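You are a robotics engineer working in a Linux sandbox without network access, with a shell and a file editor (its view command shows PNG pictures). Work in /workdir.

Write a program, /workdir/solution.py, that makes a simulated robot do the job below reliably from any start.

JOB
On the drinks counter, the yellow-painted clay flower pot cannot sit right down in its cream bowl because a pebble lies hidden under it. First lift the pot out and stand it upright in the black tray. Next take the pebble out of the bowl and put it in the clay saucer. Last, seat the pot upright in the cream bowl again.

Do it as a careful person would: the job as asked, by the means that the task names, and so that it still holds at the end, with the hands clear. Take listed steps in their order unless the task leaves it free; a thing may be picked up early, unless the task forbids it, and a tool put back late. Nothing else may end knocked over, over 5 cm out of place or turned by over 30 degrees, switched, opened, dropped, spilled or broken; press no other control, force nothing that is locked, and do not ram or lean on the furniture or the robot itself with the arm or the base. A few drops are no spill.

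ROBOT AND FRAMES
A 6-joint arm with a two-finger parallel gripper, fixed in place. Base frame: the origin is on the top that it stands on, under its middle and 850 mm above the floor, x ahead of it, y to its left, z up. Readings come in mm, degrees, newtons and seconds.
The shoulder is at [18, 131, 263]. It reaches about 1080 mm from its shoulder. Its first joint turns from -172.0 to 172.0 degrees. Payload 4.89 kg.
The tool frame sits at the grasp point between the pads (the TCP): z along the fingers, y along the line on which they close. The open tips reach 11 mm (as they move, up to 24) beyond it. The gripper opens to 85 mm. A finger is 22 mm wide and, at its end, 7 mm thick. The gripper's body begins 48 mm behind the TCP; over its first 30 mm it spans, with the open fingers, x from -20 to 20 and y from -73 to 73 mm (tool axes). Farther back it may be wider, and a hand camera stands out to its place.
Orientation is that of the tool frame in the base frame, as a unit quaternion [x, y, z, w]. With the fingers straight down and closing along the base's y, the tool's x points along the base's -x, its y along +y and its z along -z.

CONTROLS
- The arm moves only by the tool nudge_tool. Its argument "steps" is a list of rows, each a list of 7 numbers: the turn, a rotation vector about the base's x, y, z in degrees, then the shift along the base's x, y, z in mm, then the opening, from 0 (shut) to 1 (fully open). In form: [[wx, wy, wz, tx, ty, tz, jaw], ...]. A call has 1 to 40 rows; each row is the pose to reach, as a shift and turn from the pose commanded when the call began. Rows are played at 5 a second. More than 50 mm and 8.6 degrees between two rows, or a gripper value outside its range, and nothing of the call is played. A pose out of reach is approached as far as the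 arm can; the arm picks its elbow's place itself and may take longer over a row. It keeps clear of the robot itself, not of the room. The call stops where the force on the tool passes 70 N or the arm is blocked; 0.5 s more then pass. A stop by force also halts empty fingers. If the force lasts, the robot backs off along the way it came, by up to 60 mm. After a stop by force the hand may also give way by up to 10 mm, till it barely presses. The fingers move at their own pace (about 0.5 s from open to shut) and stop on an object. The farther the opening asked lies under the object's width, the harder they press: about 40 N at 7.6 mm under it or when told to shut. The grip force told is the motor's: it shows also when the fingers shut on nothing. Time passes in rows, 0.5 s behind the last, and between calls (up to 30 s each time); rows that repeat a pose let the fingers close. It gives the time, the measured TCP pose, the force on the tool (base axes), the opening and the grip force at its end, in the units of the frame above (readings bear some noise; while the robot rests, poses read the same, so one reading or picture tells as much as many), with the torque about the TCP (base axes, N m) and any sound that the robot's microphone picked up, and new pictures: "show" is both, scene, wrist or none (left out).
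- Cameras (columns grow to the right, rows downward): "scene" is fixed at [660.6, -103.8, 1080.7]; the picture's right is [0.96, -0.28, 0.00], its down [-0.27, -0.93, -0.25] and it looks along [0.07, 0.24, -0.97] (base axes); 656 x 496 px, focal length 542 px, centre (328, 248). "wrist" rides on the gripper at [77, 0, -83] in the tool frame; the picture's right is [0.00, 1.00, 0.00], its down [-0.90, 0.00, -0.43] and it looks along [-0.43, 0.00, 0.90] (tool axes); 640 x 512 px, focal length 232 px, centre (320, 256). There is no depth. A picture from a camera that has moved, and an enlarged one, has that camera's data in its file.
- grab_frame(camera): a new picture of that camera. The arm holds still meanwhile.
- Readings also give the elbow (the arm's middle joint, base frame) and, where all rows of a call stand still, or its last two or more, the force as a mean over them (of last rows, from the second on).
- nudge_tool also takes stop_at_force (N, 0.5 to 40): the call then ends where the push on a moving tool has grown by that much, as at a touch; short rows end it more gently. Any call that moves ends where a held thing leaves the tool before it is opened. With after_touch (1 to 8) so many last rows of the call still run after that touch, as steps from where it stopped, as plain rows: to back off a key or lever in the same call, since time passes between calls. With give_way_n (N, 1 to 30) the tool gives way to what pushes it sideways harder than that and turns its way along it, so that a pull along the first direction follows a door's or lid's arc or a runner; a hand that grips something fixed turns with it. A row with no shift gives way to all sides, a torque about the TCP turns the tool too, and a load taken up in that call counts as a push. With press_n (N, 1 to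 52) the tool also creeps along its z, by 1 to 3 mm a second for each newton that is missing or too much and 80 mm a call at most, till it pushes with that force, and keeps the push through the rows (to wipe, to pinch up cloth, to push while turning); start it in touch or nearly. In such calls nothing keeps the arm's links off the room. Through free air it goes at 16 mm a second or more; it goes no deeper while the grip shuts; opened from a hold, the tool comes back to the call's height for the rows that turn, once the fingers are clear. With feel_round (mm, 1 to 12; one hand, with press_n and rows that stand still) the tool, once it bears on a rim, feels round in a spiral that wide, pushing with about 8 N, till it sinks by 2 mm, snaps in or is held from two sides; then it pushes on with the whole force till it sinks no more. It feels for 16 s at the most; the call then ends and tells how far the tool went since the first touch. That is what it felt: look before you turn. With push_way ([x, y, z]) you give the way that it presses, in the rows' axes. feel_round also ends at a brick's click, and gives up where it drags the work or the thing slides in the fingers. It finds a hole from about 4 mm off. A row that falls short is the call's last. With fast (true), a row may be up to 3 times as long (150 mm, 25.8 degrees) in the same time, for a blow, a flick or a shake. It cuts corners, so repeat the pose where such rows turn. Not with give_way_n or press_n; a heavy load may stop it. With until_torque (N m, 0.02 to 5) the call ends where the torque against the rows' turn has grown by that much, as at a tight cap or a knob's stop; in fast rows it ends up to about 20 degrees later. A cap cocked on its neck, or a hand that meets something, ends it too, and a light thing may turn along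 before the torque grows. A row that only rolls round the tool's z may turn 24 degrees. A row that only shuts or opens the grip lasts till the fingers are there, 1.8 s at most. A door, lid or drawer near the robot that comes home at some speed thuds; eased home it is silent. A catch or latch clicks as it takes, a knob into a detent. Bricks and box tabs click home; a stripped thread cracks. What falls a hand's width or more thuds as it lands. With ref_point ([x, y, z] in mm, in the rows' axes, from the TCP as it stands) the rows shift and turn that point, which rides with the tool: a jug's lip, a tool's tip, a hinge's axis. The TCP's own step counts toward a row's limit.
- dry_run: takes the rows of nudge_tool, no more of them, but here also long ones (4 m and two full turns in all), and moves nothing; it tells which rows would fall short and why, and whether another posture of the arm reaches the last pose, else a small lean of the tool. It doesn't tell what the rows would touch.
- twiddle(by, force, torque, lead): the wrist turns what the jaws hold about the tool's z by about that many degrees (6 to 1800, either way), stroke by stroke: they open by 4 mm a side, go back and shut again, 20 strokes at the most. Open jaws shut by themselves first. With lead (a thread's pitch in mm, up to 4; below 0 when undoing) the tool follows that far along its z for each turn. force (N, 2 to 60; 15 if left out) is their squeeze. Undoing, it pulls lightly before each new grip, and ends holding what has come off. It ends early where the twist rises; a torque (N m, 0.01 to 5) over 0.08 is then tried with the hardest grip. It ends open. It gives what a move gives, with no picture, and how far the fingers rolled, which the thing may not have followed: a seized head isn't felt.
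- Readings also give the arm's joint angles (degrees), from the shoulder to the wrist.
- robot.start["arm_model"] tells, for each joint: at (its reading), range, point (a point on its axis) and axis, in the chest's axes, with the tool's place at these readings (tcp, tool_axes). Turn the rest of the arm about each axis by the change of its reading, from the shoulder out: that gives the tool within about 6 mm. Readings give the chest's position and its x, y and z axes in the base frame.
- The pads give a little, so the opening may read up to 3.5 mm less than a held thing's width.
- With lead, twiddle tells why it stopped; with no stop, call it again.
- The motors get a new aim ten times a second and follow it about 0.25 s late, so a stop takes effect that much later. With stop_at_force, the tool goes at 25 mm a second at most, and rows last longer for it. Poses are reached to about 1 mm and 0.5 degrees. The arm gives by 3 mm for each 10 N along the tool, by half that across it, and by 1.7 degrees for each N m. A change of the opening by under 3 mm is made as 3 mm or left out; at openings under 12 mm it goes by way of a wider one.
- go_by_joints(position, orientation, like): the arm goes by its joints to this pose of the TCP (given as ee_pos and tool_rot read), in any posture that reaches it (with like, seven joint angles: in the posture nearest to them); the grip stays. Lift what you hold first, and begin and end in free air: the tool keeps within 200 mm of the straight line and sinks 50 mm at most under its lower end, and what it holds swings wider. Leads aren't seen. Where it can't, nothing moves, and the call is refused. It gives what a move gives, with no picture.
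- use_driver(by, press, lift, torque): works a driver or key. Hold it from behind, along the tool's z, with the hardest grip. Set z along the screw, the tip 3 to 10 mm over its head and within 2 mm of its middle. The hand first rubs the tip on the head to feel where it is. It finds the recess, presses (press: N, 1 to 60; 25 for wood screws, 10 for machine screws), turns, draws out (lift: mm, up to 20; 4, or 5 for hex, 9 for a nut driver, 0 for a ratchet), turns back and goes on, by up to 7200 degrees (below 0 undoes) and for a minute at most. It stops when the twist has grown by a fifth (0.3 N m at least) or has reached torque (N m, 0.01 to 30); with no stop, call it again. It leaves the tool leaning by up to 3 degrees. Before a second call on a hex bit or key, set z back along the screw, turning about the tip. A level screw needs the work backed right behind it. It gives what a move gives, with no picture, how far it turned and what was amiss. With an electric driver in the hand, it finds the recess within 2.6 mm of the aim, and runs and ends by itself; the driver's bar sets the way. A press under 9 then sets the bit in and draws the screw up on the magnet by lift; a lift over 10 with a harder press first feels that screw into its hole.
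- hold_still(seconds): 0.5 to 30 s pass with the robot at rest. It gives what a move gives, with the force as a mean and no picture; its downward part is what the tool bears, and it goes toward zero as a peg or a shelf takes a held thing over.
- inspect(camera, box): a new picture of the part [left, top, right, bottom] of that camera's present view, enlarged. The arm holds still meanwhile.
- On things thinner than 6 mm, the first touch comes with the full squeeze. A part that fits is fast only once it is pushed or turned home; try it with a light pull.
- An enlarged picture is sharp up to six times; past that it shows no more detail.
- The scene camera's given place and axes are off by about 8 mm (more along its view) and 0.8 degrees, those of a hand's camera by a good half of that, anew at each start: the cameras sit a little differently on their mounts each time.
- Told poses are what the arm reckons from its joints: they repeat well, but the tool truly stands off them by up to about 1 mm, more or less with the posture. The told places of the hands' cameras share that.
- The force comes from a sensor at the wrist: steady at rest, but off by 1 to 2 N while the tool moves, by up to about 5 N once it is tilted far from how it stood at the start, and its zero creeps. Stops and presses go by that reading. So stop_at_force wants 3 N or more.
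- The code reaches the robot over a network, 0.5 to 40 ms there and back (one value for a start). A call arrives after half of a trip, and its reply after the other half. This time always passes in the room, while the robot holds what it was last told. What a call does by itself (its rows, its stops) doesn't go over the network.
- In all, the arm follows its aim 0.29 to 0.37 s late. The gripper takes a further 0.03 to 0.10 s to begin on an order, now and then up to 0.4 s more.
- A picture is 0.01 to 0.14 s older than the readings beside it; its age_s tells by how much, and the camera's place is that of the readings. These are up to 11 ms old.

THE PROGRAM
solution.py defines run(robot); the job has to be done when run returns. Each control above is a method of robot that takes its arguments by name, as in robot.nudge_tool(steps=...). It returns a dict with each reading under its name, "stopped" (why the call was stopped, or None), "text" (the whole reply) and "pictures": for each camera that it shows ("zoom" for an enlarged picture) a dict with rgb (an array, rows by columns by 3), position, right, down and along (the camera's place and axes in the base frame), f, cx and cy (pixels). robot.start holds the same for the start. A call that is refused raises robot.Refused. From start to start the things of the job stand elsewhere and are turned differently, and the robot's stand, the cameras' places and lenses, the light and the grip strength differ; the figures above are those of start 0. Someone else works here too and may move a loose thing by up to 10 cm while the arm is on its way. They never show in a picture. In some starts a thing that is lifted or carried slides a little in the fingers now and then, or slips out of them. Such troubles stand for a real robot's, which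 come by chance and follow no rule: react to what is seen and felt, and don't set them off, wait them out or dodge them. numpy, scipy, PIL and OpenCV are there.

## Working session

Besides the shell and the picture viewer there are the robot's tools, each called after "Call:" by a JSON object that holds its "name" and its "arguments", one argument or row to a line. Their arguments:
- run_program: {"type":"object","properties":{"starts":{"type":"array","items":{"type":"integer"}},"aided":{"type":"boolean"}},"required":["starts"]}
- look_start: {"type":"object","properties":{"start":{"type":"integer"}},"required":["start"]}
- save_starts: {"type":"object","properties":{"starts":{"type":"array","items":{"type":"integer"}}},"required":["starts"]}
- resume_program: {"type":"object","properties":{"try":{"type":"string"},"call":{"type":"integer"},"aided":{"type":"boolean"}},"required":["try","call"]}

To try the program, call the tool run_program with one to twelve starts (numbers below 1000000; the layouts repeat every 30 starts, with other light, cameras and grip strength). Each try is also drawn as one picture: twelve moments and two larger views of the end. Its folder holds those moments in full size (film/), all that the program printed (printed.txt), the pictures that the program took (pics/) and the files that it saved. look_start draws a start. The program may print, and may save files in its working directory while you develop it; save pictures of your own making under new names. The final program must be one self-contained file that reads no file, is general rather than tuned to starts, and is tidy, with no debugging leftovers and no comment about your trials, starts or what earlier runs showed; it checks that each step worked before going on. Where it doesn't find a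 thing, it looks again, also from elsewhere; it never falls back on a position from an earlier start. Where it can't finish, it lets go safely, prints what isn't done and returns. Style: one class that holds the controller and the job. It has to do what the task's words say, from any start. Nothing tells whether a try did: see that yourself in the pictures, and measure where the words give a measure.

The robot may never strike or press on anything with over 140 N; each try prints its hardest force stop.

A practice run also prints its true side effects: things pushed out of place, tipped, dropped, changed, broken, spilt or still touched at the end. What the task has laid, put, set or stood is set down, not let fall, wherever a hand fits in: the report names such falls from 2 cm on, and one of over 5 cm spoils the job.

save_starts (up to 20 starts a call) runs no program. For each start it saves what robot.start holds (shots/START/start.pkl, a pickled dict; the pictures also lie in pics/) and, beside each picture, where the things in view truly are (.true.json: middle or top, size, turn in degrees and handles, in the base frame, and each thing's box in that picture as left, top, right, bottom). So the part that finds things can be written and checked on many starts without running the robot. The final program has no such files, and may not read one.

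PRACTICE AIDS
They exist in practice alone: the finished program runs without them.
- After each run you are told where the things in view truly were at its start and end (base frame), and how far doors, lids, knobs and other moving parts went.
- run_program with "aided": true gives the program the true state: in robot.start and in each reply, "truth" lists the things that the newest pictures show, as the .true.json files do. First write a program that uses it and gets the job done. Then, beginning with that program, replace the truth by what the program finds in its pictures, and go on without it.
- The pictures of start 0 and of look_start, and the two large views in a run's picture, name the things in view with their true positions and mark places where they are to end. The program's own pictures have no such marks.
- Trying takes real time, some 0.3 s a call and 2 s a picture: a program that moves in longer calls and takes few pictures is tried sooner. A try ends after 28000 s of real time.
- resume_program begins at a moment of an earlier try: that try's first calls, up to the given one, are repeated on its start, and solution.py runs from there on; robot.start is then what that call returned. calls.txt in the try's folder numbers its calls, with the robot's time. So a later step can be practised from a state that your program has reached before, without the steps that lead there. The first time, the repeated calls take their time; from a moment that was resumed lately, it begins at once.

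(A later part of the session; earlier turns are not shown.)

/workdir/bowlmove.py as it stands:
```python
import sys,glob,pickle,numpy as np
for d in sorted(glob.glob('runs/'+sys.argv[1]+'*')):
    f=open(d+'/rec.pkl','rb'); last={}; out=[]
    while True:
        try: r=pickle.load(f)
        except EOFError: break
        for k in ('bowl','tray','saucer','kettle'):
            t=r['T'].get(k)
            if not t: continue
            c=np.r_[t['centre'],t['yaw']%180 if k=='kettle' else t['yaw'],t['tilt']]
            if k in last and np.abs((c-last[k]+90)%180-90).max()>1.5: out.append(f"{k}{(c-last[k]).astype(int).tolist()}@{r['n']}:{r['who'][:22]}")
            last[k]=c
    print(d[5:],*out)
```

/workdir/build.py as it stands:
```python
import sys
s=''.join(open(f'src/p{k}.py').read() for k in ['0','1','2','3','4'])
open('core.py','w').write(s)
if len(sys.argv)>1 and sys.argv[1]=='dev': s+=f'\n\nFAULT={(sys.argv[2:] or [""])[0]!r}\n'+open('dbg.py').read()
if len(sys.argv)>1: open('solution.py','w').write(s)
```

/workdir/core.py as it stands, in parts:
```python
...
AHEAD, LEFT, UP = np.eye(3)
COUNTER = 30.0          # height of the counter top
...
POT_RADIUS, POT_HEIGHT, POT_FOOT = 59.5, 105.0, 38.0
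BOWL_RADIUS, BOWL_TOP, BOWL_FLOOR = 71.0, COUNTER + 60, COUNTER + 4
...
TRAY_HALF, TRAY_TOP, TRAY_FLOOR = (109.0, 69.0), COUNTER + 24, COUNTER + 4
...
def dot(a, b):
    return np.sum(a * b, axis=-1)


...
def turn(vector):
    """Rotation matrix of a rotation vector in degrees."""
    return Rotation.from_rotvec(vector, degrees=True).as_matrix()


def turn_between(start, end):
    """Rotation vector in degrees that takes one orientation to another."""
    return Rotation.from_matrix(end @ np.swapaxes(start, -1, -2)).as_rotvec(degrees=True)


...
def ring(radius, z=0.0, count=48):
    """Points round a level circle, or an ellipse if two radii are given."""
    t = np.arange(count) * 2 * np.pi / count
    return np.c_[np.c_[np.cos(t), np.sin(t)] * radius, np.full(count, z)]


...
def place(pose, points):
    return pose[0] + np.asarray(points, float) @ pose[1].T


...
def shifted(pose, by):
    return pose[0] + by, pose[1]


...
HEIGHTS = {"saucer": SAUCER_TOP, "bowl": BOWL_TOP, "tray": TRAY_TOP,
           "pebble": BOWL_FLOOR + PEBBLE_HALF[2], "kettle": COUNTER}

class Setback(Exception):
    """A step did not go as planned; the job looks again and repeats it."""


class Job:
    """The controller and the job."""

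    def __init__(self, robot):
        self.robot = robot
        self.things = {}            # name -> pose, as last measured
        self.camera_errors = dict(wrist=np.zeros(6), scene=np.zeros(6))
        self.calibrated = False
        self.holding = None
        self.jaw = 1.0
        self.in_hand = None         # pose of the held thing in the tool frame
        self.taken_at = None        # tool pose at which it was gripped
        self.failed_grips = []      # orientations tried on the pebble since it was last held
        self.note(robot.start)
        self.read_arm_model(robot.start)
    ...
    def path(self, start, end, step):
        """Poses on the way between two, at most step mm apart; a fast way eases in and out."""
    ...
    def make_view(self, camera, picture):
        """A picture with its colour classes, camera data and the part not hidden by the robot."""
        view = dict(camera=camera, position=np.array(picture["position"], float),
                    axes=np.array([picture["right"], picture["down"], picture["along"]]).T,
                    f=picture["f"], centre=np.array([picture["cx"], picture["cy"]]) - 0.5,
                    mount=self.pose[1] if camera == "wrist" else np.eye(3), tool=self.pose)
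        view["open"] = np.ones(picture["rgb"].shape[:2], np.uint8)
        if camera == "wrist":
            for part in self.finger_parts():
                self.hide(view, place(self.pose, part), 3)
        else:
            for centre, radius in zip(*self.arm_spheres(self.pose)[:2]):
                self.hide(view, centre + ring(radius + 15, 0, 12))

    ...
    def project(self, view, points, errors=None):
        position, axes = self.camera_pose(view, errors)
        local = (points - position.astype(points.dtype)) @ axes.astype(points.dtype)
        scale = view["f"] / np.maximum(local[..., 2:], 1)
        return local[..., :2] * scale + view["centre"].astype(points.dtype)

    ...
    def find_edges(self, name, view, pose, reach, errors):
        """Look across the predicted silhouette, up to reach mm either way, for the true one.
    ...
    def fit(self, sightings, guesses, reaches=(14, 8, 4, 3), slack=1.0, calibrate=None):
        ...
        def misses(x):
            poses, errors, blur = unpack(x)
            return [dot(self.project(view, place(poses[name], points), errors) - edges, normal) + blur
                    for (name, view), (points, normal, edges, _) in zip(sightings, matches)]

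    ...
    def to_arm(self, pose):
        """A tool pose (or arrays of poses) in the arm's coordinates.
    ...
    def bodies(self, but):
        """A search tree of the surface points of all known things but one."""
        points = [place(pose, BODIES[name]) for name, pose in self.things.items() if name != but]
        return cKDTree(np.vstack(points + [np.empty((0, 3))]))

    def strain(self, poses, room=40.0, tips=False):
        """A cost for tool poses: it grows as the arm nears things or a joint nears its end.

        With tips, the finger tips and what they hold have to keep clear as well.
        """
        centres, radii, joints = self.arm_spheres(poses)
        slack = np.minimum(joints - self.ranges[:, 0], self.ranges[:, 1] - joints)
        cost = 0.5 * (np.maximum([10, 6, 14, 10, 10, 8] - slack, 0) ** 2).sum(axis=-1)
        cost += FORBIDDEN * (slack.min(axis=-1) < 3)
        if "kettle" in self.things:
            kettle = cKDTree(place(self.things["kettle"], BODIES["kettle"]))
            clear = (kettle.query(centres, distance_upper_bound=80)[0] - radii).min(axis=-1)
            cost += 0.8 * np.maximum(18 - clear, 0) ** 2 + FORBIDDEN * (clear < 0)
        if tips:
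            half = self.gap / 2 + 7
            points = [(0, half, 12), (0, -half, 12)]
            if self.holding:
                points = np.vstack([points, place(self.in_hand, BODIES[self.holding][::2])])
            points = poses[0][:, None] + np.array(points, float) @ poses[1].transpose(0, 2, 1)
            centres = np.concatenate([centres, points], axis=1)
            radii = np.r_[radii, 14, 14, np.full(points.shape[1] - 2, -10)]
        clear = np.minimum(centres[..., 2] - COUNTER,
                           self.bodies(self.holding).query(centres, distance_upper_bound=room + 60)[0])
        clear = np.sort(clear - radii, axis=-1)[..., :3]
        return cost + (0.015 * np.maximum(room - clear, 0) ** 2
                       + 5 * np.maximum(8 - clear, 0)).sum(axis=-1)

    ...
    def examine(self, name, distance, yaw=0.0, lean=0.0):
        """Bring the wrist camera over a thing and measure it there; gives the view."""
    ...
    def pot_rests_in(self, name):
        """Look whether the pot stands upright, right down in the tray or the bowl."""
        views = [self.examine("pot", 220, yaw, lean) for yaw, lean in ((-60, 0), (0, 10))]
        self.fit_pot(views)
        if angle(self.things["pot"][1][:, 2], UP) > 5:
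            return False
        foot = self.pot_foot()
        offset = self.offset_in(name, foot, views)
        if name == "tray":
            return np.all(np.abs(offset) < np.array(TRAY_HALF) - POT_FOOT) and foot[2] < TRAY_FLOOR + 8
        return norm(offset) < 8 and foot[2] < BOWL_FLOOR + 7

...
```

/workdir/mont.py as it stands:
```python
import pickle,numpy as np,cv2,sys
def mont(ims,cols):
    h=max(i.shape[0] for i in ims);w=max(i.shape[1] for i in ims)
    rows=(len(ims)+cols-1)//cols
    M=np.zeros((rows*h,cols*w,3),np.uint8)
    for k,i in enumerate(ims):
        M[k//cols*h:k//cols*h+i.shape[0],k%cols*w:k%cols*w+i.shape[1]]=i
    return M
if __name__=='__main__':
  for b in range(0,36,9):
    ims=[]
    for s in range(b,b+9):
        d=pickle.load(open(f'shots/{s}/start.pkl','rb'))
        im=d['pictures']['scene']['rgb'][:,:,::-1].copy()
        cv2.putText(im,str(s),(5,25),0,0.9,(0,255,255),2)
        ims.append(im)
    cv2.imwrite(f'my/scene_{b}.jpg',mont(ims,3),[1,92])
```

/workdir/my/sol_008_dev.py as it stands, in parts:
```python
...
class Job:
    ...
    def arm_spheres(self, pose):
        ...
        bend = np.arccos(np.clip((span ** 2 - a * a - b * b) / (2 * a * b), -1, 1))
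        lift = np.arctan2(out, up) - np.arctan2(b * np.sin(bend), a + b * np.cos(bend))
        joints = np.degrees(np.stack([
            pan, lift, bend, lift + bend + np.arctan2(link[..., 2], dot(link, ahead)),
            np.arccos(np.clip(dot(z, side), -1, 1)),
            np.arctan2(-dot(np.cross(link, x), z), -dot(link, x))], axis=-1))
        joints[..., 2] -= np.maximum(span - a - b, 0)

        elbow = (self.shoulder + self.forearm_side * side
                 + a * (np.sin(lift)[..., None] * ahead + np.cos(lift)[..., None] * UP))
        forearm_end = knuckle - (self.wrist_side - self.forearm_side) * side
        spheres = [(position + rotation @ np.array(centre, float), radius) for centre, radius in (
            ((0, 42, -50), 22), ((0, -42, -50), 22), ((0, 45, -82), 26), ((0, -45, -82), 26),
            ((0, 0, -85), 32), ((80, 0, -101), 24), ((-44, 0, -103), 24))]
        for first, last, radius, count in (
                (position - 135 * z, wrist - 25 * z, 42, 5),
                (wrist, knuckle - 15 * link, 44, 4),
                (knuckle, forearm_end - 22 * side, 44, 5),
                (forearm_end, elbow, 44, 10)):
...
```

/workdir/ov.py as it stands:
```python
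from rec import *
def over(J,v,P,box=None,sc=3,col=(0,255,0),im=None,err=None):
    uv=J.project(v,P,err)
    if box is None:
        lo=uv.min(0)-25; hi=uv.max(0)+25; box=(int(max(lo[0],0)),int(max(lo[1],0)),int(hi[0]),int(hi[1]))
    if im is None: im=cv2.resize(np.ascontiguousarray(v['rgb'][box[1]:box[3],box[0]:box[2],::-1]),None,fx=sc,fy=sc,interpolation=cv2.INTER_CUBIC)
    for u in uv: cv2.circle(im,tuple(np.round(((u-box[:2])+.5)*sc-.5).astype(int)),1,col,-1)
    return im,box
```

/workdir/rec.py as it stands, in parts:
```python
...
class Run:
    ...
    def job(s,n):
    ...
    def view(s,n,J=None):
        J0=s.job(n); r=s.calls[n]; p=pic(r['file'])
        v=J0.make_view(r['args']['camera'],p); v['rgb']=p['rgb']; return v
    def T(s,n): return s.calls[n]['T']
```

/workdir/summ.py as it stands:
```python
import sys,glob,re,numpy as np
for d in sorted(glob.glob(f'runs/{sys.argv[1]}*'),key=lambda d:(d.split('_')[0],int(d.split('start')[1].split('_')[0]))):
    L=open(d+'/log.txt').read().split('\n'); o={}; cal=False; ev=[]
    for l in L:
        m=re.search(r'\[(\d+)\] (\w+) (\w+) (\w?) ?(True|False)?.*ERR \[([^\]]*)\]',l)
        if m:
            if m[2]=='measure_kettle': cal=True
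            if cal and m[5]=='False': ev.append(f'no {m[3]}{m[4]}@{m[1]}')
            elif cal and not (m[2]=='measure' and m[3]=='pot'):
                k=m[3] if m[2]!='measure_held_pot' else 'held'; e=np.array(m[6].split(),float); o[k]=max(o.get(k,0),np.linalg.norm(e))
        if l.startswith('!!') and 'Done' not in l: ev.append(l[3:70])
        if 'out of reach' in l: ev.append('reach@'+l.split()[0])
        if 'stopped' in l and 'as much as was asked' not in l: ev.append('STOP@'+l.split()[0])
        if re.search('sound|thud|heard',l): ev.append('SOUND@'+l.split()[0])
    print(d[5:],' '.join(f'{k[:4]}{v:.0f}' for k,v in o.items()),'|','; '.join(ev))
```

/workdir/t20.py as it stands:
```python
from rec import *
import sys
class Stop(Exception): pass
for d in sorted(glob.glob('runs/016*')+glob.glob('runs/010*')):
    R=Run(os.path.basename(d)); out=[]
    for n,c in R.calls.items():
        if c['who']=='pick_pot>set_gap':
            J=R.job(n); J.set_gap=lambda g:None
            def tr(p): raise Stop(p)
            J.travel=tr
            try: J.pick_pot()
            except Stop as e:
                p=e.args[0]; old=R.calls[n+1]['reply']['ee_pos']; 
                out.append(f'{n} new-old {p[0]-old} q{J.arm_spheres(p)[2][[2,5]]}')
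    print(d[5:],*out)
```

```bash
cd /workdir; cat > t21.py <<'E'
from ov import *
R=Run('017_start87'); ims=[]
for n in (103,105,126):
    J=R.job(n+1); v=R.view(n); t=R.T(n)['pot']
    P=place(J.things['pot'],ring(POT_RADIUS))
    im,box=over(J,v,place((np.array(t['centre'])+[0,0,53.5],np.eye(3)),ring(POT_RADIUS)),sc=3,col=(255,0,0))
    pts,nm,ed,_=J.find_edges('pot',v,J.things['pot'],4,None)
    for u in ed: cv2.circle(im,tuple(np.round(((u-box[:2])+.5)*3-.5).astype(int)),2,(0,255,255),-1)
    ch=cv2.resize((v['clay_edge'][box[1]:box[3],box[0]:box[2]]*255).astype(np.uint8),None,fx=3,fy=3)
    ims.append(cv2.resize(np.vstack([im,cv2.cvtColor(ch,cv2.COLOR_GRAY2BGR)]),(420,840)))
cv2.imwrite('my/p87.png',np.hstack(ims))
E
python3 t21.py
```

```text
(no output)
```

View /workdir/my/p87.png

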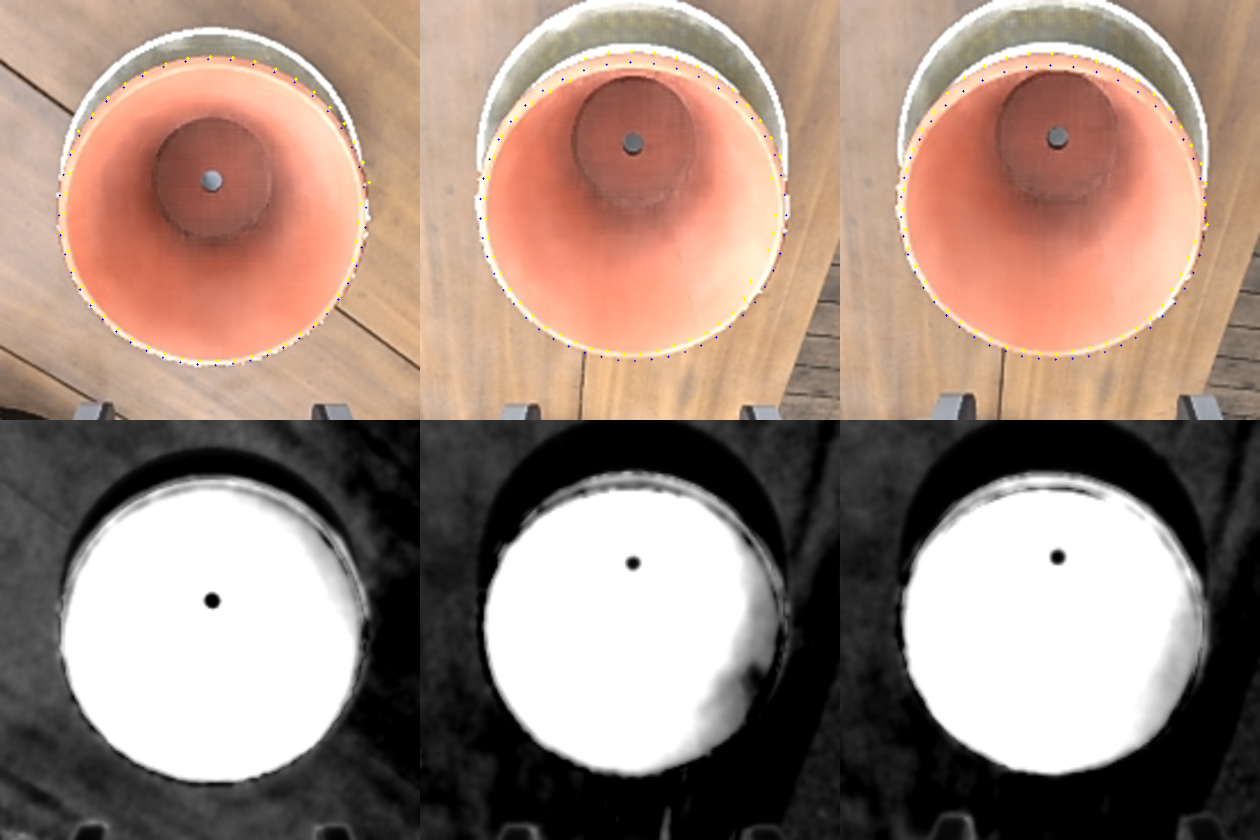

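```bash
cd /workdir; python3 - <<'E'
import re
s=open('src/p4.py').read()
s=s.replace('''[:, 2], UP) > 5:''','''[:, 2], UP) > 7:''')
open('src/p4.py','w').write(s)
s=open('src/p0.py').read()
s=s.replace('''class Setback(Exception):
    """A step did not go as planned; the job looks again and repeats it."""


class Job:
    """The controller and the job."""
''','''class Job:
    """The controller and the job.

    A step that does not go as planned raises RuntimeError; the job then looks again and
    repeats it.
    """
''')
open('src/p0.py','w').write(s)
for k in '1234':
    s=open(f'src/p{k}.py').read()
    s=re.sub(r'(raise|except|suppress\() ?Setback',lambda m:m.group(0).replace('Setback','RuntimeError'),s)
    open(f'src/p{k}.py','w').write(s)
s=open('dbg.py').read().replace('Setback(','RuntimeError('); open('dbg.py','w').write(s)
E
python3 build.py; grep -n Setback core.py; awk 'length>100{print FILENAME":"FNR": "length}' src/p*.py | wc -l;  awk 'length>100{print FILENAME":"FNR": "$0}' src/p*.py; python3 -m pyflakes core.py; python3 -m pycodestyle --max-line-length=100 core.py | head
python3 - <<'E'
import ast,re
s=open('/workdir/core.py').read(); t=ast.parse(s)
names=set()
for n in ast.walk(t):
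    if isinstance(n,ast.FunctionDef): names.add(n.name)
for n in t.body:
    if isinstance(n,ast.Assign):
        for x in ast.walk(n.targets[0]):
            if isinstance(x,ast.Name): names.add(x.id)
for n in ast.walk(t):
    if isinstance(n,ast.Attribute) and isinstance(n.value,ast.Name) and n.value.id=='self': names.add(n.attr)
print([n for n in names if len(re.findall(r'\b'+n+r'\b',s))<2])
for k in 'clay hollow shallow cold black stone turquoise stone_edge cream clay_edge saucer_edge cold_edge cream_edge tool mount force'.split(): print(k,len(re.findall(r'"'+k+'"',s)),end='; ')
print(len(re.findall(r'self\.force',s)))
E
```

```text
181:class Setback(Exception):
1052:                print("Setback:", setback)
16
src/p0.py:168:                          ring(89, 22), ring(78, 208)]),     # last: the spout, whichever way it points
src/p1.py:60:             rows = np.c_[turn_between(self.pose[1], rotations[part]), positions[part] - self.pose[0]]
src/p1.py:75:         arm[1] = min(arm[1], np.sqrt(max((self.upper_arm + self.forearm - 7) ** 2 - arm[2] ** 2, 0)))
src/p1.py:92:             poses = [np.concatenate(part) for part in zip(*(self.path(a, b, 10.0) for a, b in legs))]
src/p2.py:168:             return [dot(self.project(view, place(poses[name], points), errors) - edges, normal) + blur
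src/p3.py:60:         joints = np.degrees(np.concatenate([pan, lift, bend, lift + bend + pitch, cant, roll], axis=-1))
src/p3.py:69:         elbow = self.shoulder + self.forearm_side * side + a * (np.sin(lift) * ahead + np.cos(lift) * UP)
src/p3.py:92:                   [(19, half - 2, tip - 38), (14, half + 32, tip - 45), (20, 5, -78), (20, 73, -78)],
src/p3.py:124:                            self.bodies(self.holding).query(centres, distance_upper_bound=room + 60)[0])
src/p3.py:162:         preference = 0.1 * np.abs(yaws - yaw) + 0.2 * np.abs(leans - lean) + 0.1 * extra + 0.15 * short
src/p4.py:44:         guesses = [self.things["pot"]] + [(centre, turn(lean)) for lean in [0 * UP, *ring(20, 0, 4)]]
src/p4.py:56:         views = [self.examine("pot", 260, yaw, lean) for yaw, lean in ((-80, 0), (80, -20), (0, 10))]
src/p4.py:89:             return np.all(np.abs(offset) < np.array(TRAY_HALF) - POT_FOOT) and foot[2] < TRAY_FLOOR + 8
src/p4.py:169:             self.things["pebble"] = shifted(self.things["bowl"], UP * (HEIGHTS["pebble"] - BOWL_TOP))
src/p4.py:179:         points = np.stack(np.broadcast_arrays(x, across * (half + 4 + 0.2 * back), tip - back), axis=-1)
src/p4.py:255:         wrist_turn = np.degrees(self.to_arm((positions, rotations))[:, 5] - self.to_arm(self.pose)[5])
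['__init__']
clay 2; hollow 1; shallow 1; cold 1; black 2; stone 2; turquoise 1; stone_edge 1; cream 4; clay_edge 1; saucer_edge 1; cold_edge 1; cream_edge 1; tool 0; mount 2; force 1; 1
python3.13: No module named pyflakes
python3.13: No module named pycodestyle
```

```bash
cd /workdir; grep -n "Setback" src/*.py; sed -n 176,186p src/p0.py | cat -A | cut -c1-90; head -5 src/p1.py; grep -n "\['tool'\]\|\"tool\"\|\.force" dbg.py rec.py src/*.py
```

```text
src/p0.py:181:class Setback(Exception):
src/p4.py:303:                print("Setback:", setback)
            "scene": np.array([8, 8, 16, 0.8, 0.8, 0.8])}$
HEIGHTS = {"saucer": SAUCER_TOP, "bowl": BOWL_TOP, "tray": TRAY_TOP,$
           "pebble": BOWL_FLOOR + PEBBLE_HALF[2], "kettle": COUNTER}$
$
$
class Setback(Exception):$
    """A step did not go as planned; the job looks again and repeats it."""$
$
$
class Job:$
    """The controller and the job."""

    def __init__(self, robot):
        self.robot = robot
        self.things = {}            # name -> pose, as last measured
src/p1.py:24:            self.force = np.array(reply["contact_force"], float)
```

```bash
cd /workdir; python3 - <<'E'
def sub(k,*pairs):
    s=open(f'src/p{k}.py').read()
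    for a,b in pairs:
        assert s.count(a)==1,(k,a,s.count(a))
        s=s.replace(a,b)
    open(f'src/p{k}.py','w').write(s)
sub(0,('''class Setback(Exception):
    """A step did not go as planned; the job looks again and repeats it."""


''',''),
('''                         ring(89, 22), ring(78, 208)]),     # last: the spout, whichever way it points
''','''                         ring(89, 22), ring(78, 208)]),     # last: the spout, pointing any way
'''))
sub(1,('''    """The controller and the job."""
''','''    """The controller and the job.

    A step that does not go as planned raises RuntimeError; the job then looks again and
    repeats it.
    """
'''),
('''            self.force = np.array(reply["contact_force"], float)
''',''),
('''            rows = np.c_[turn_between(self.pose[1], rotations[part]), positions[part] - self.pose[0]]
''','''            rows = np.c_[turn_between(self.pose[1], rotations[part]),
                         positions[part] - self.pose[0]]
'''),
('''        arm[1] = min(arm[1], np.sqrt(max((self.upper_arm + self.forearm - 7) ** 2 - arm[2] ** 2, 0)))
''','''        span = self.upper_arm + self.forearm - 7
        arm[1] = min(arm[1], np.sqrt(max(span ** 2 - arm[2] ** 2, 0)))
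'''),
('''            poses = [np.concatenate(part) for part in zip(*(self.path(a, b, 10.0) for a, b in legs))]
            strain = self.strain(poses, tips=True, room=25)
''','''            paths = [self.path(a, b, 10.0) for a, b in legs]
            strain = self.strain([np.concatenate(part) for part in zip(*paths)], tips=True, room=25)
'''))
sub(2,('''            return [dot(self.project(view, place(poses[name], points), errors) - edges, normal) + blur
''','''            return [blur + dot(self.project(view, place(poses[name], points), errors) - edges, normal)
'''.replace('''blur + dot(self.project(view, place(poses[name], points), errors) - edges, normal)
''','''dot(self.project(view, place(poses[name], points), errors) - edges, out) + blur
''')),
('''(points, normal, edges, _) in zip(sightings, matches)]''','''(points, out, edges, _) in zip(sightings, matches)]'''),
(''' else np.eye(3), tool=self.pose)''',''' else np.eye(3))'''))
sub(3,('''        joints = np.degrees(np.concatenate([pan, lift, bend, lift + bend + pitch, cant, roll], axis=-1))
''','''        joints = np.degrees(np.concatenate([pan, lift, bend, lift + bend + pitch, cant, roll], -1))
'''),
('''        elbow = self.shoulder + self.forearm_side * side + a * (np.sin(lift) * ahead + np.cos(lift) * UP)
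''','''        elbow = (self.shoulder + self.forearm_side * side
                 + a * (np.sin(lift) * ahead + np.cos(lift) * UP))
'''),
('''                  [(19, half - 2, tip - 38), (14, half + 32, tip - 45), (20, 5, -78), (20, 73, -78)],
''','''                  [(19, half - 2, tip - 38), (14, half + 32, tip - 45), (20, 5, -78),
                   (20, 73, -78)],
'''),
('''        clear = np.minimum(centres[..., 2] - COUNTER,
                           self.bodies(self.holding).query(centres, distance_upper_bound=room + 60)[0])
        clear = np.sort(clear - radii, axis=-1)[..., :3]
''','''        clear = self.bodies(self.holding).query(centres, distance_upper_bound=room + 60)[0]
        clear = np.sort(np.minimum(clear, centres[..., 2] - COUNTER) - radii, axis=-1)[..., :3]
'''),
('''        preference = 0.1 * np.abs(yaws - yaw) + 0.2 * np.abs(leans - lean) + 0.1 * extra + 0.15 * short
''','''        preference = (0.1 * np.abs(yaws - yaw) + 0.2 * np.abs(leans - lean)
                      + 0.1 * extra + 0.15 * short)
'''))
sub(4,('''        guesses = [self.things["pot"]] + [(centre, turn(lean)) for lean in [0 * UP, *ring(20, 0, 4)]]
''','''        leans = [0 * UP, *ring(20, 0, 4)]
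        guesses = [self.things["pot"]] + [(centre, turn(lean)) for lean in leans]
'''),
('''        views = [self.examine("pot", 260, yaw, lean) for yaw, lean in ((-80, 0), (80, -20), (0, 10))]
''','''        views = [self.examine("pot", 260, yaw, lean)
                 for yaw, lean in ((-80, 0), (80, -20), (0, 10))]
'''),
('''            return np.all(np.abs(offset) < np.array(TRAY_HALF) - POT_FOOT) and foot[2] < TRAY_FLOOR + 8
''','''            return np.all(np.abs(offset) + POT_FOOT < TRAY_HALF) and foot[2] < TRAY_FLOOR + 8
'''),
('''            self.things["pebble"] = shifted(self.things["bowl"], UP * (HEIGHTS["pebble"] - BOWL_TOP))
''','''            depth = BOWL_TOP - HEIGHTS["pebble"]
            self.things["pebble"] = shifted(self.things["bowl"], -UP * depth)
'''),
('''        points = np.stack(np.broadcast_arrays(x, across * (half + 4 + 0.2 * back), tip - back), axis=-1)
''','''        points = np.stack(np.broadcast_arrays(x, across * (half + 4 + 0.2 * back), tip - back), -1)
'''),
('''        wrist_turn = np.degrees(self.to_arm((positions, rotations))[:, 5] - self.to_arm(self.pose)[5])
''','''        wrist_turn = np.degrees(self.to_arm((positions, rotations)) - self.to_arm(self.pose))[:, 5]
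'''))
E
python3 build.py dev; awk 'length>100{print FILENAME":"FNR": "$0}' src/p*.py; python3 -c "import solution"; python3 t20.py | head -3
```

```text
010_start0 18 new-old [-0.3 -0.3 -0.3] q[79.7 -6. ] 81 new-old [ 0.  -0.3 -0.2] q[98.6 -8.9]
010_start11 18 new-old [ 0.4 -0.2  0.4] q[83.2 -6. ] 109 new-old [ 0.5 -0.1  0.4] q[117.7  -0.5]
010_start12 18 new-old [-0.4  0.3  0.4] q[83.8 -4.3] 68 new-old [0.6 0.4 0. ] q[115.9  -2.6]
```

Call:
{"name": "run_program", "arguments": {
  "starts": [92,66,72,73,44,75,76,77,78,79,81,88],
  "aided": true
}}

```text
start 92: the program ran to its end; ended at 163 s after 89 calls; force stops 0; side effects: none; picture: runs/018_start92/film.png
truly, at the start (base frame, mm): painted flower pot middle [759.0, -373.0, 107.0], turned -134.0 degrees; soil block tray middle [419.0, -209.0, 43.0], turned 159.0 degrees; large clay saucer middle [916.0, -587.0, 41.0], turned -18.0 degrees; snack bowl middle [774.0, -386.0, 61.0], turned -135.0 degrees; kettle lid middle [491.0, -576.0, 245.0], turned to -0.0 degrees (shut 0.0, open 82.0); kettle switch middle [523.0, -471.0, 68.0], turned to 0.0 degrees (shut 0.0, open 14.0); kettle middle [471.0, -556.0, 144.0], turned 135.0 degrees; kettle base middle [494.0, -578.0, 42.0], turned 135.0 degrees; drink mats drawer middle [518.0, -255.0, -93.0], slid to 0.0 (shut 0.0, open 330.0)
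truly, at the end (base frame, mm): painted flower pot middle [772.0, -386.0, 88.0], turned -136.0 degrees; soil block tray middle [419.0, -209.0, 43.0], turned 159.0 degrees; painted pebble middle [914.0, -586.0, 48.0], turned -61.0 degrees; large clay saucer middle [916.0, -587.0, 41.0], turned -18.0 degrees; snack bowl middle [773.0, -386.0, 61.0], turned -135.0 degrees; popcorn maker switch middle [715.0, -790.0, 163.0], turned to -0.0 degrees (shut 0.0, open 44.0); kettle lid middle [491.0, -576.0, 245.0], turned to -0.0 degrees (shut 0.0, open 82.0); kettle switch middle [523.0, -471.0, 68.0], turned to 0.0 degrees (shut 0.0, open 14.0); spoons drawer middle [909.0, -646.0, -93.0], slid to 0.0 (shut 0.0, open 330.0)
truly, parts that move: kettle lid turns from 0 (shut) to 82 (open) degrees: -0 at the start, -0 to -0 on the way, -0 at the end; kettle switch turns from 0 (shut) to 14 (open) degrees: 0 at the start, 0 to 0 on the way, 0 at the end; drink mats drawer slides from 0 (shut) to 330 (open) mm: 0 at the start, 0 to 0 on the way, 0 at the end; popcorn maker switch turns from 0 (shut) to 44 (open) degrees: -0 at the start, -0 to -0 on the way, -0 at the end; spoons drawer slides from 0 (shut) to 330 (open) mm: 0 at the start, 0 to 0 on the way, 0 at the end
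Done: the pebble lies in the saucer and the pot sits upright in the bowl.

start 66: the program ran to its end; ended at 162 s after 91 calls; force stops 0; side effects: none; picture: runs/018_start66/film.png
truly, at the start (base frame, mm): painted flower pot middle [851.0, 49.0, 107.0], turned -89.0 degrees; soil block tray middle [481.0, 1.0, 43.0], turned -94.0 degrees; large clay saucer middle [1064.0, 136.0, 41.0], turned -3.0 degrees; snack bowl middle [870.0, 50.0, 61.0], turned -90.0 degrees; kettle switch middle [752.0, -114.0, 68.0], turned to 0.0 degrees (shut 0.0, open 14.0); kettle lid middle [804.0, -211.0, 245.0], turned to -0.0 degrees (shut 0.0, open 82.0); kettle middle [776.0, -210.0, 144.0], turned 180.0 degrees
truly, at the end (base frame, mm): painted flower pot middle [870.0, 49.0, 88.0], turned -98.0 degrees; soil block tray middle [481.0, 1.0, 43.0], turned -94.0 degrees; painted pebble middle [1064.0, 135.0, 48.0], turned -9.0 degrees; large clay saucer middle [1064.0, 136.0, 41.0], turned -3.0 degrees; snack bowl middle [870.0, 49.0, 61.0], turned -91.0 degrees; popcorn maker switch middle [1114.0, -204.0, 163.0], turned to -0.0 degrees (shut 0.0, open 44.0); kettle lid middle [804.0, -211.0, 245.0], turned to -0.0 degrees (shut 0.0, open 82.0); kettle switch middle [752.0, -114.0, 68.0], turned to 0.0 degrees (shut 0.0, open 14.0)
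truly, parts that move: kettle switch turns from 0 (shut) to 14 (open) degrees: 0 at the start, 0 to 0 on the way, 0 at the end; kettle lid turns from 0 (shut) to 82 (open) degrees: -0 at the start, -0 to -0 on the way, -0 at the end; spoons drawer slides from 0 (shut) to 330 (open) mm: 0 at the start, 0 to 0 on the way, 0 at the end; drink mats drawer slides from 0 (shut) to 330 (open) mm: 0 at the start, 0 to 0 on the way, 0 at the end; popcorn maker switch turns from 0 (shut) to 44 (open) degrees: -0 at the start, -0 to -0 on the way, -0 at the end
Done: the pebble lies in the saucer and the pot sits upright in the bowl.

start 72: the program ran to its end; ended at 167 s after 92 calls; force stops 0; side effects: none; picture: runs/018_start72/film.png
truly, at the start (base frame, mm): painted flower pot middle [659.0, -547.0, 107.0], turned -134.0 degrees; soil block tray middle [453.0, -335.0, 43.0], turned -162.0 degrees; large clay saucer middle [876.0, -642.0, 41.0], turned 53.0 degrees; snack bowl middle [673.0, -560.0, 61.0], turned -135.0 degrees; kettle lid middle [349.0, -647.0, 245.0], turned to -0.0 degrees (shut 0.0, open 82.0); kettle switch middle [381.0, -542.0, 68.0], turned to 0.0 degrees (shut 0.0, open 14.0); kettle middle [330.0, -627.0, 144.0], turned 135.0 degrees
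truly, at the end (base frame, mm): painted flower pot middle [672.0, -561.0, 88.0], turned -143.0 degrees; soil block tray middle [453.0, -335.0, 43.0], turned -162.0 degrees; painted pebble middle [877.0, -645.0, 48.0], turned -59.0 degrees; large clay saucer middle [876.0, -642.0, 41.0], turned 53.0 degrees; snack bowl middle [671.0, -560.0, 61.0], turned -138.0 degrees; popcorn maker switch middle [573.0, -861.0, 163.0], turned to -0.0 degrees (shut 0.0, open 44.0); spoons drawer middle [768.0, -717.0, -93.0], slid to 0.0 (shut 0.0, open 330.0)
truly, parts that move: kettle lid turns from 0 (shut) to 82 (open) degrees: -0 at the start, -0 to -0 on the way, -0 at the end; kettle switch turns from 0 (shut) to 14 (open) degrees: 0 at the start, 0 to 0 on the way, 0 at the end; popcorn maker switch turns from 0 (shut) to 44 (open) degrees: -0 at the start, -0 to -0 on the way, -0 at the end; spoons drawer slides from 0 (shut) to 330 (open) mm: 0 at the start, 0 to 0 on the way, 0 at the end; drink mats drawer slides from 0 (shut) to 330 (open) mm: 0 at the start, 0 to 0 on the way, 0 at the end
Done: the pebble lies in the saucer and the pot sits upright in the bowl.

start 73: the program ran to its end; ended at 161 s after 89 calls; force stops 0; side effects: none; picture: runs/018_start73/film.png
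truly, at the start (base frame, mm): painted flower pot middle [739.0, 79.0, 107.0], turned -89.0 degrees; soil block tray middle [366.0, 43.0, 43.0], turned -176.0 degrees; large clay saucer middle [1008.0, -53.0, 41.0], turned -78.0 degrees; snack bowl middle [758.0, 80.0, 61.0], turned -90.0 degrees; patio heater dial middle [645.0, -445.0, 425.0], turned to -0.0 degrees (shut 0.0, open 140.0); kettle lid middle [755.0, -211.0, 245.0], turned to -0.0 degrees (shut 0.0, open 82.0); festoon dimmer dial middle [755.0, -445.0, 425.0], turned to -0.0 degrees (shut 0.0, open 140.0); kettle middle [727.0, -210.0, 144.0], turned -180.0 degrees; kettle switch middle [703.0, -113.0, 68.0], turned to 0.0 degrees (shut 0.0, open 14.0)
truly, at the end (base frame, mm): painted flower pot middle [757.0, 79.0, 88.0], turned -95.0 degrees; soil block tray middle [366.0, 43.0, 43.0], turned -176.0 degrees; painted pebble middle [1006.0, -57.0, 48.0], turned -73.0 degrees; large clay saucer middle [1008.0, -53.0, 41.0], turned -78.0 degrees; snack bowl middle [756.0, 79.0, 61.0], turned -92.0 degrees; popcorn maker switch middle [1064.0, -204.0, 163.0], turned to -0.0 degrees (shut 0.0, open 44.0); kettle lid middle [755.0, -211.0, 245.0], turned to -0.0 degrees (shut 0.0, open 82.0); kettle middle [727.0, -210.0, 144.0], turned -180.0 degrees; kettle switch middle [703.0, -113.0, 68.0], turned to 0.0 degrees (shut 0.0, open 14.0); kettle base middle [758.0, -210.0, 42.0], turned 180.0 degrees
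truly, parts that move: patio heater dial turns from 0 (shut) to 140 (open) degrees: -0 at the start, -0 to -0 on the way, -0 at the end; kettle lid turns from 0 (shut) to 82 (open) degrees: -0 at the start, -0 to -0 on the way, -0 at the end; festoon dimmer dial turns from 0 (shut) to 140 (open) degrees: -0 at the start, -0 to -0 on the way, -0 at the end; kettle switch turns from 0 (shut) to 14 (open) degrees: 0 at the start, 0 to 0 on the way, 0 at the end; drink mats drawer slides from 0 (shut) to 330 (open) mm: 0 at the start, 0 to 0 on the way, 0 at the end; popcorn maker switch turns from 0 (shut) to 44 (open) degrees: -0 at the start, -0 to -0 on the way, -0 at the end; spoons drawer slides from 0 (shut) to 330 (open) mm: 0 at the start, 0 to 0 on the way, 0 at the end
Done: the pebble lies in the saucer and the pot sits upright in the bowl.

start 44: the program ran to its end; ended at 168 s after 91 calls; force stops 0; side effects: none; picture: runs/018_start44/film.png
truly, at the start (base frame, mm): painted flower pot middle [621.0, -512.0, 107.0], turned -134.0 degrees; soil block tray middle [272.0, -348.0, 43.0], turned 175.0 degrees; large clay saucer middle [859.0, -677.0, 41.0], turned -110.0 degrees; snack bowl middle [635.0, -525.0, 61.0], turned -135.0 degrees; kettle lid middle [420.0, -647.0, 245.0], turned to -0.0 degrees (shut 0.0, open 82.0); patio heater dial middle [177.0, -735.0, 425.0], turned to -0.0 degrees (shut 0.0, open 140.0); kettle middle [401.0, -627.0, 144.0], turned 135.0 degrees; festoon dimmer dial middle [255.0, -813.0, 425.0], turned to -0.0 degrees (shut 0.0, open 140.0); kettle switch middle [452.0, -542.0, 68.0], turned to 0.0 degrees (shut 0.0, open 14.0); kettle base middle [423.0, -649.0, 42.0], turned 135.0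 degrees
truly, at the end (base frame, mm): painted flower pot middle [632.0, -524.0, 88.0], turned -147.0 degrees; soil block tray middle [272.0, -348.0, 43.0], turned 175.0 degrees; painted pebble middle [858.0, -681.0, 48.0], turned -58.0 degrees; large clay saucer middle [859.0, -677.0, 41.0], turned -110.0 degrees; snack bowl middle [632.0, -523.0, 61.0], turned -137.0 degrees; popcorn maker switch middle [644.0, -861.0, 163.0], turned to -0.0 degrees (shut 0.0, open 44.0); kettle lid middle [420.0, -647.0, 245.0], turned to -0.0 degrees (shut 0.0, open 82.0)
truly, parts that move: kettle lid turns from 0 (shut) to 82 (open) degrees: -0 at the start, -0 to -0 on the way, -0 at the end; patio heater dial turns from 0 (shut) to 140 (open) degrees: -0 at the start, -0 to -0 on the way, -0 at the end; festoon dimmer dial turns from 0 (shut) to 140 (open) degrees: -0 at the start, -0 to -0 on the way, -0 at the end; kettle switch turns from 0 (shut) to 14 (open) degrees: 0 at the start, 0 to 0 on the way, 0 at the end; popcorn maker switch turns from 0 (shut) to 44 (open) degrees: -0 at the start, -0 to -0 on the way, -0 at the end
Done: the pebble lies in the saucer and the pot sits upright in the bowl.

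start 75: the program ran to its end; ended at 156 s after 90 calls; force stops 0; side effects: none; picture: runs/018_start75/film.png
truly, at the start (base frame, mm): painted flower pot middle [677.0, 79.0, 107.0], turned -89.0 degrees; soil block tray middle [435.0, -108.0, 43.0], turned 61.0 degrees; large clay saucer middle [968.0, 12.0, 41.0], turned -45.0 degrees; snack bowl middle [696.0, 80.0, 61.0], turned -90.0 degrees
truly, at the end (base frame, mm): painted flower pot middle [694.0, 80.0, 88.0], turned -95.0 degrees; soil block tray middle [435.0, -108.0, 43.0], turned 61.0 degrees; painted pebble middle [968.0, 13.0, 48.0], turned -79.0 degrees; large clay saucer middle [968.0, 12.0, 41.0], turned -45.0 degrees; snack bowl middle [694.0, 79.0, 61.0], turned -93.0 degrees; kettle lid middle [805.0, -211.0, 245.0], turned to -0.0 degrees (shut 0.0, open 82.0); kettle switch middle [753.0, -113.0, 68.0], turned to 0.0 degrees (shut 0.0, open 14.0); popcorn maker switch middle [1114.0, -204.0, 163.0], turned to -0.0 degrees (shut 0.0, open 44.0); kettle middle [777.0, -210.0, 144.0], turned -180.0 degrees; kettle base middle [808.0, -210.0, 42.0], turned 180.0 degrees
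truly, parts that move: kettle lid turns from 0 (shut) to 82 (open) degrees: -0 at the start, -0 to -0 on the way, -0 at the end; kettle switch turns from 0 (shut) to 14 (open) degrees: 0 at the start, 0 to 0 on the way, 0 at the end; drink mats drawer slides from 0 (shut) to 330 (open) mm: 0 at the start, 0 to 0 on the way, 0 at the end; popcorn maker switch turns from 0 (shut) to 44 (open) degrees: -0 at the start, -0 to -0 on the way, -0 at the end
Done: the pebble lies in the saucer and the pot sits upright in the bowl.

start 76: the program ran to its end; ended at 166 s after 90 calls; force stops 0; side effects: none; picture: runs/018_start76/film.png
truly, at the start (base frame, mm): painted flower pot middle [564.0, -498.0, 107.0], turned -134.0 degrees; soil block tray middle [255.0, -306.0, 43.0], turned -65.0 degrees; large clay saucer middle [800.0, -706.0, 41.0], turned -51.0 degrees; snack bowl middle [578.0, -511.0, 61.0], turned -135.0 degrees; kettle lid middle [349.0, -647.0, 245.0], turned to -0.0 degrees (shut 0.0, open 82.0); kettle switch middle [381.0, -542.0, 68.0], turned to 0.0 degrees (shut 0.0, open 14.0); kettle middle [330.0, -627.0, 144.0], turned 135.0 degrees
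truly, at the end (base frame, mm): painted flower pot middle [577.0, -511.0, 88.0], turned -138.0 degrees; soil block tray middle [255.0, -306.0, 43.0], turned -65.0 degrees; painted pebble middle [800.0, -708.0, 48.0], turned -49.0 degrees; large clay saucer middle [800.0, -706.0, 41.0], turned -51.0 degrees; snack bowl middle [577.0, -510.0, 61.0], turned -137.0 degrees; popcorn maker switch middle [573.0, -861.0, 163.0], turned to -0.0 degrees (shut 0.0, open 44.0); kettle lid middle [349.0, -647.0, 245.0], turned to -0.0 degrees (shut 0.0, open 82.0); spoons drawer middle [768.0, -717.0, -93.0], slid to 0.0 (shut 0.0, open 330.0)
truly, parts that move: kettle lid turns from 0 (shut) to 82 (open) degrees: -0 at the start, -0 to -0 on the way, -0 at the end; kettle switch turns from 0 (shut) to 14 (open) degrees: 0 at the start, 0 to 0 on the way, 0 at the end; popcorn maker switch turns from 0 (shut) to 44 (open) degrees: -0 at the start, -0 to -0 on the way, -0 at the end; spoons drawer slides from 0 (shut) to 330 (open) mm: 0 at the start, 0 to 0 on the way, 0 at the end
Done: the pebble lies in the saucer and the pot sits upright in the bowl.

start 77: the program ran to its end; ended at 153 s after 89 calls; force stops 0; side effects: none; picture: runs/018_start77/film.png
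truly, at the start (base frame, mm): painted flower pot middle [768.0, 79.0, 107.0], turned -89.0 degrees; soil block tray middle [509.0, 74.0, 43.0], turned 107.0 degrees; large clay saucer middle [1003.0, 35.0, 41.0], turned 154.0 degrees; snack bowl middle [787.0, 80.0, 61.0], turned -90.0 degrees; kettle lid middle [754.0, -211.0, 245.0], turned to -0.0 degrees (shut 0.0, open 82.0); kettle middle [726.0, -210.0, 144.0], turned 180.0 degrees; patio heater dial middle [645.0, -445.0, 425.0], turned to -0.0 degrees (shut 0.0, open 140.0); kettle switch middle [702.0, -114.0, 68.0], turned to 0.0 degrees (shut 0.0, open 14.0); kettle base middle [758.0, -210.0, 42.0], turned 180.0 degrees
truly, at the end (base frame, mm): painted flower pot middle [785.0, 80.0, 88.0], turned -95.0 degrees; soil block tray middle [509.0, 74.0, 43.0], turned 107.0 degrees; painted pebble middle [1003.0, 37.0, 48.0], turned -67.0 degrees; large clay saucer middle [1003.0, 35.0, 41.0], turned 154.0 degrees; snack bowl middle [786.0, 80.0, 61.0], turned -90.0 degrees; kettle lid middle [754.0, -211.0, 245.0], turned to -0.0 degrees (shut 0.0, open 82.0); kettle switch middle [702.0, -114.0, 68.0], turned to 0.0 degrees (shut 0.0, open 14.0); kettle middle [726.0, -210.0, 144.0], turned 180.0 degrees; kettle base middle [758.0, -210.0, 42.0], turned 180.0 degrees
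truly, parts that move: kettle lid turns from 0 (shut) to 82 (open) degrees: -0 at the start, -0 to -0 on the way, -0 at the end; patio heater dial turns from 0 (shut) to 140 (open) degrees: -0 at the start, -0 to -0 on the way, -0 at the end; kettle switch turns from 0 (shut) to 14 (open) degrees: 0 at the start, 0 to 0 on the way, 0 at the end; drink mats drawer slides from 0 (shut) to 330 (open) mm: 0 at the start, 0 to 0 on the way, 0 at the end; popcorn maker switch turns from 0 (shut) to 44 (open) degrees: -0 at the start, -0 to -0 on the way, -0 at the end
Done: the pebble lies in the saucer and the pot sits upright in the bowl.

start 78: the program ran to its end; ended at 162 s after 91 calls; force stops 0; side effects: none; picture: runs/018_start78/film.png
truly, at the start (base frame, mm): painted flower pot middle [744.0, 79.0, 107.0], turned -89.0 degrees; soil block tray middle [474.0, 95.0, 43.0], turned -83.0 degrees; large clay saucer middle [1109.0, 149.0, 41.0], turned -88.0 degrees; snack bowl middle [763.0, 80.0, 61.0], turned -90.0 degrees
truly, at the end (base frame, mm): painted flower pot middle [761.0, 80.0, 88.0], turned -94.0 degrees; soil block tray middle [474.0, 95.0, 43.0], turned -83.0 degrees; painted pebble middle [1108.0, 154.0, 48.0], turned -21.0 degrees; large clay saucer middle [1109.0, 149.0, 41.0], turned -88.0 degrees; snack bowl middle [761.0, 80.0, 61.0], turned -91.0 degrees; kettle lid middle [854.0, -211.0, 245.0], turned to -0.0 degrees (shut 0.0, open 82.0); popcorn maker switch middle [1164.0, -204.0, 163.0], turned to -0.0 degrees (shut 0.0, open 44.0); kettle switch middle [802.0, -114.0, 68.0], turned to 0.0 degrees (shut 0.0, open 14.0)
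truly, parts that move: kettle lid turns from 0 (shut) to 82 (open) degrees: -0 at the start, -0 to -0 on the way, -0 at the end; kettle switch turns from 0 (shut) to 14 (open) degrees: 0 at the start, 0 to 0 on the way, 0 at the end; drink mats drawer slides from 0 (shut) to 330 (open) mm: 0 at the start, 0 to 0 on the way, 0 at the end; spoons drawer slides from 0 (shut) to 330 (open) mm: 0 at the start, 0 to 0 on the way, 0 at the end; popcorn maker switch turns from 0 (shut) to 44 (open) degrees: -0 at the start, -0 to -0 on the way, -0 at the end
Done: the pebble lies in the saucer and the pot sits upright in the bowl.

start 79: the program ran to its end; ended at 160 s after 92 calls; force stops 0; side effects: none; picture: runs/018_start79/film.png
truly, at the start (base frame, mm): painted flower pot middle [717.0, -464.0, 107.0], turned -134.0 degrees; soil block tray middle [541.0, -250.0, 43.0], turned 174.0 degrees; large clay saucer middle [897.0, -625.0, 41.0], turned 141.0 degrees; snack bowl middle [731.0, -477.0, 61.0], turned -135.0 degrees; kettle lid middle [420.0, -576.0, 245.0], turned to -0.0 degrees (shut 0.0, open 82.0); kettle middle [401.0, -556.0, 144.0], turned 135.0 degrees; kettle switch middle [452.0, -471.0, 68.0], turned to 0.0 degrees (shut 0.0, open 14.0); kettle base middle [423.0, -578.0, 42.0], turned 135.0 degrees
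truly, at the end (base frame, mm): painted flower pot middle [729.0, -472.0, 88.0], turned -136.0 degrees; soil block tray middle [541.0, -250.0, 43.0], turned 174.0 degrees; painted pebble middle [896.0, -625.0, 48.0], turned -56.0 degrees; large clay saucer middle [897.0, -625.0, 41.0], turned 141.0 degrees; snack bowl middle [729.0, -473.0, 61.0], turned -137.0 degrees; popcorn maker switch middle [644.0, -790.0, 163.0], turned to -0.0 degrees (shut 0.0, open 44.0); kettle lid middle [420.0, -576.0, 245.0], turned to -0.0 degrees (shut 0.0, open 82.0)
truly, parts that move: kettle lid turns from 0 (shut) to 82 (open) degrees: -0 at the start, -0 to -0 on the way, -0 at the end; kettle switch turns from 0 (shut) to 14 (open) degrees: 0 at the start, 0 to 0 on the way, 0 at the end; popcorn maker switch turns from 0 (shut) to 44 (open) degrees: -0 at the start, -0 to -0 on the way, -0 at the end; drink mats drawer slides from 0 (shut) to 330 (open) mm: 0 at the start, 0 to 0 on the way, 0 at the end
Done: the pebble lies in the saucer and the pot sits upright in the bowl.

start 81: the program ran to its end; ended at 162 s after 90 calls; force stops 0; side effects: none; picture: runs/018_start81/film.png
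truly, at the start (base frame, mm): painted flower pot middle [801.0, 25.0, 107.0], turned -89.0 degrees; soil block tray middle [418.0, -88.0, 43.0], turned -54.0 degrees; large clay saucer middle [994.0, 153.0, 41.0], turned 59.0 degrees; snack bowl middle [820.0, 26.0, 61.0], turned -90.0 degrees; kettle lid middle [754.0, -211.0, 245.0], turned to -0.0 degrees (shut 0.0, open 82.0); kettle middle [726.0, -210.0, 144.0], turned 180.0 degrees; kettle switch middle [702.0, -114.0, 68.0], turned to 0.0 degrees (shut 0.0, open 14.0)
truly, at the end (base frame, mm): painted flower pot middle [819.0, 28.0, 88.0], turned -85.0 degrees; soil block tray middle [418.0, -88.0, 43.0], turned -54.0 degrees; painted pebble middle [993.0, 154.0, 48.0], turned -56.0 degrees; large clay saucer middle [994.0, 153.0, 41.0], turned 59.0 degrees; snack bowl middle [820.0, 27.0, 61.0], turned -90.0 degrees; kettle lid middle [754.0, -211.0, 245.0], turned to -0.0 degrees (shut 0.0, open 82.0); popcorn maker switch middle [1064.0, -204.0, 163.0], turned to -0.0 degrees (shut 0.0, open 44.0); kettle switch middle [702.0, -114.0, 68.0], turned to 0.0 degrees (shut 0.0, open 14.0)
truly, parts that move: kettle lid turns from 0 (shut) to 82 (open) degrees: -0 at the start, -0 to -0 on the way, -0 at the end; kettle switch turns from 0 (shut) to 14 (open) degrees: 0 at the start, 0 to 0 on the way, 0 at the end; popcorn maker switch turns from 0 (shut) to 44 (open) degrees: -0 at the start, -0 to -0 on the way, -0 at the end; spoons drawer slides from 0 (shut) to 330 (open) mm: 0 at the start, 0 to 0 on the way, 0 at the end; drink mats drawer slides from 0 (shut) to 330 (open) mm: 0 at the start, 0 to 0 on the way, 0 at the end
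Done: the pebble lies in the saucer and the pot sits upright in the bowl.

start 88: the program ran to its end; ended at 156 s after 91 calls; force stops 0; side effects: none; picture: runs/018_start88/film.png
truly, at the start (base frame, mm): painted flower pot middle [706.0, 129.0, 107.0], turned -89.0 degrees; soil block tray middle [558.0, 87.0, 43.0], turned -91.0 degrees; large clay saucer middle [989.0, 63.0, 41.0], turned 107.0 degrees; snack bowl middle [725.0, 130.0, 61.0], turned -90.0 degrees
truly, at the end (base frame, mm): painted flower pot middle [725.0, 130.0, 88.0], turned -95.0 degrees; soil block tray middle [558.0, 87.0, 43.0], turned -91.0 degrees; painted pebble middle [989.0, 64.0, 48.0], turned -69.0 degrees; large clay saucer middle [989.0, 63.0, 41.0], turned 107.0 degrees; snack bowl middle [724.0, 130.0, 61.0], turned -91.0 degrees; kettle lid middle [805.0, -161.0, 245.0], turned to -0.0 degrees (shut 0.0, open 82.0); kettle switch middle [753.0, -63.0, 68.0], turned to 0.0 degrees (shut 0.0, open 14.0); kettle middle [777.0, -160.0, 144.0], turned -180.0 degrees; kettle base middle [808.0, -160.0, 42.0], turned 180.0 degrees
truly, parts that move: kettle lid turns from 0 (shut) to 82 (open) degrees: -0 at the start, -0 to -0 on the way, -0 at the end; kettle switch turns from 0 (shut) to 14 (open) degrees: 0 at the start, 0 to 0 on the way, 0 at the end; popcorn maker switch turns from 0 (shut) to 44 (open) degrees: -0 at the start, -0 to -0 on the way, -0 at the end
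Done: the pebble lies in the saucer and the pot sits upright in the bowl.
```

```bash
cd /workdir; python3 summ.py 018; python3 bowlmove.py 018 | grep @; grep leant runs/018*/log.txt
python3 build.py dev B
```

```text
018_start44 kett3 pot3 held5 tray4 bowl2 pebb4 sauc3 | no bowlw@61; no bowlw@90
018_start66 kett5 pot4 held3 tray2 bowl2 pebb3 sauc1 | no bowlw@61; no bowlw@90
018_start72 kett7 pot4 held3 tray3 bowl2 pebb3 sauc3 | no bowlw@61; no bowlw@91
018_start73 kett6 pot5 held7 tray1 bowl2 pebb3 sauc2 | no bowlw@60; no bowlw@88
018_start75 kett2 pot4 held5 tray3 bowl2 pebb3 sauc1 | no bowlw@60; no bowlw@89
018_start76 kett7 pot3 held5 tray2 bowl2 pebb4 sauc2 | no bowlw@60; no bowlw@89
018_start77 kett5 pot3 held3 tray1 bowl1 pebb3 sauc0 | no bowlw@60; no bowlw@88
018_start78 kett3 pot3 held5 tray2 bowl1 pebb4 sauc2 | no bowlw@61; no bowlw@90
018_start79 kett5 pot4 held5 tray3 bowl2 pebb3 sauc1 | no bowlw@61; no bowlw@91
018_start81 kett3 pot4 held4 tray1 bowl2 pebb3 sauc1 | no bowlw@61; no bowlw@89
018_start88 kett3 pot2 held5 tray1 bowl1 pebb3 sauc1 | no bowlw@62; no bowlw@90
018_start92 kett4 pot3 held4 tray3 bowl2 pebb3 sauc3 | no bowlw@60; no bowlw@88
018_start44 bowl[-1, 1, 0, -2, -1]@23:pick_pot
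018_start72 bowl[-1, 0, 0, -2, 0]@21:pick_pot>grasp>set_gap
018_start79 bowl[-1, 3, 0, 0, 0]@81:put_pot>set_down>lower
```

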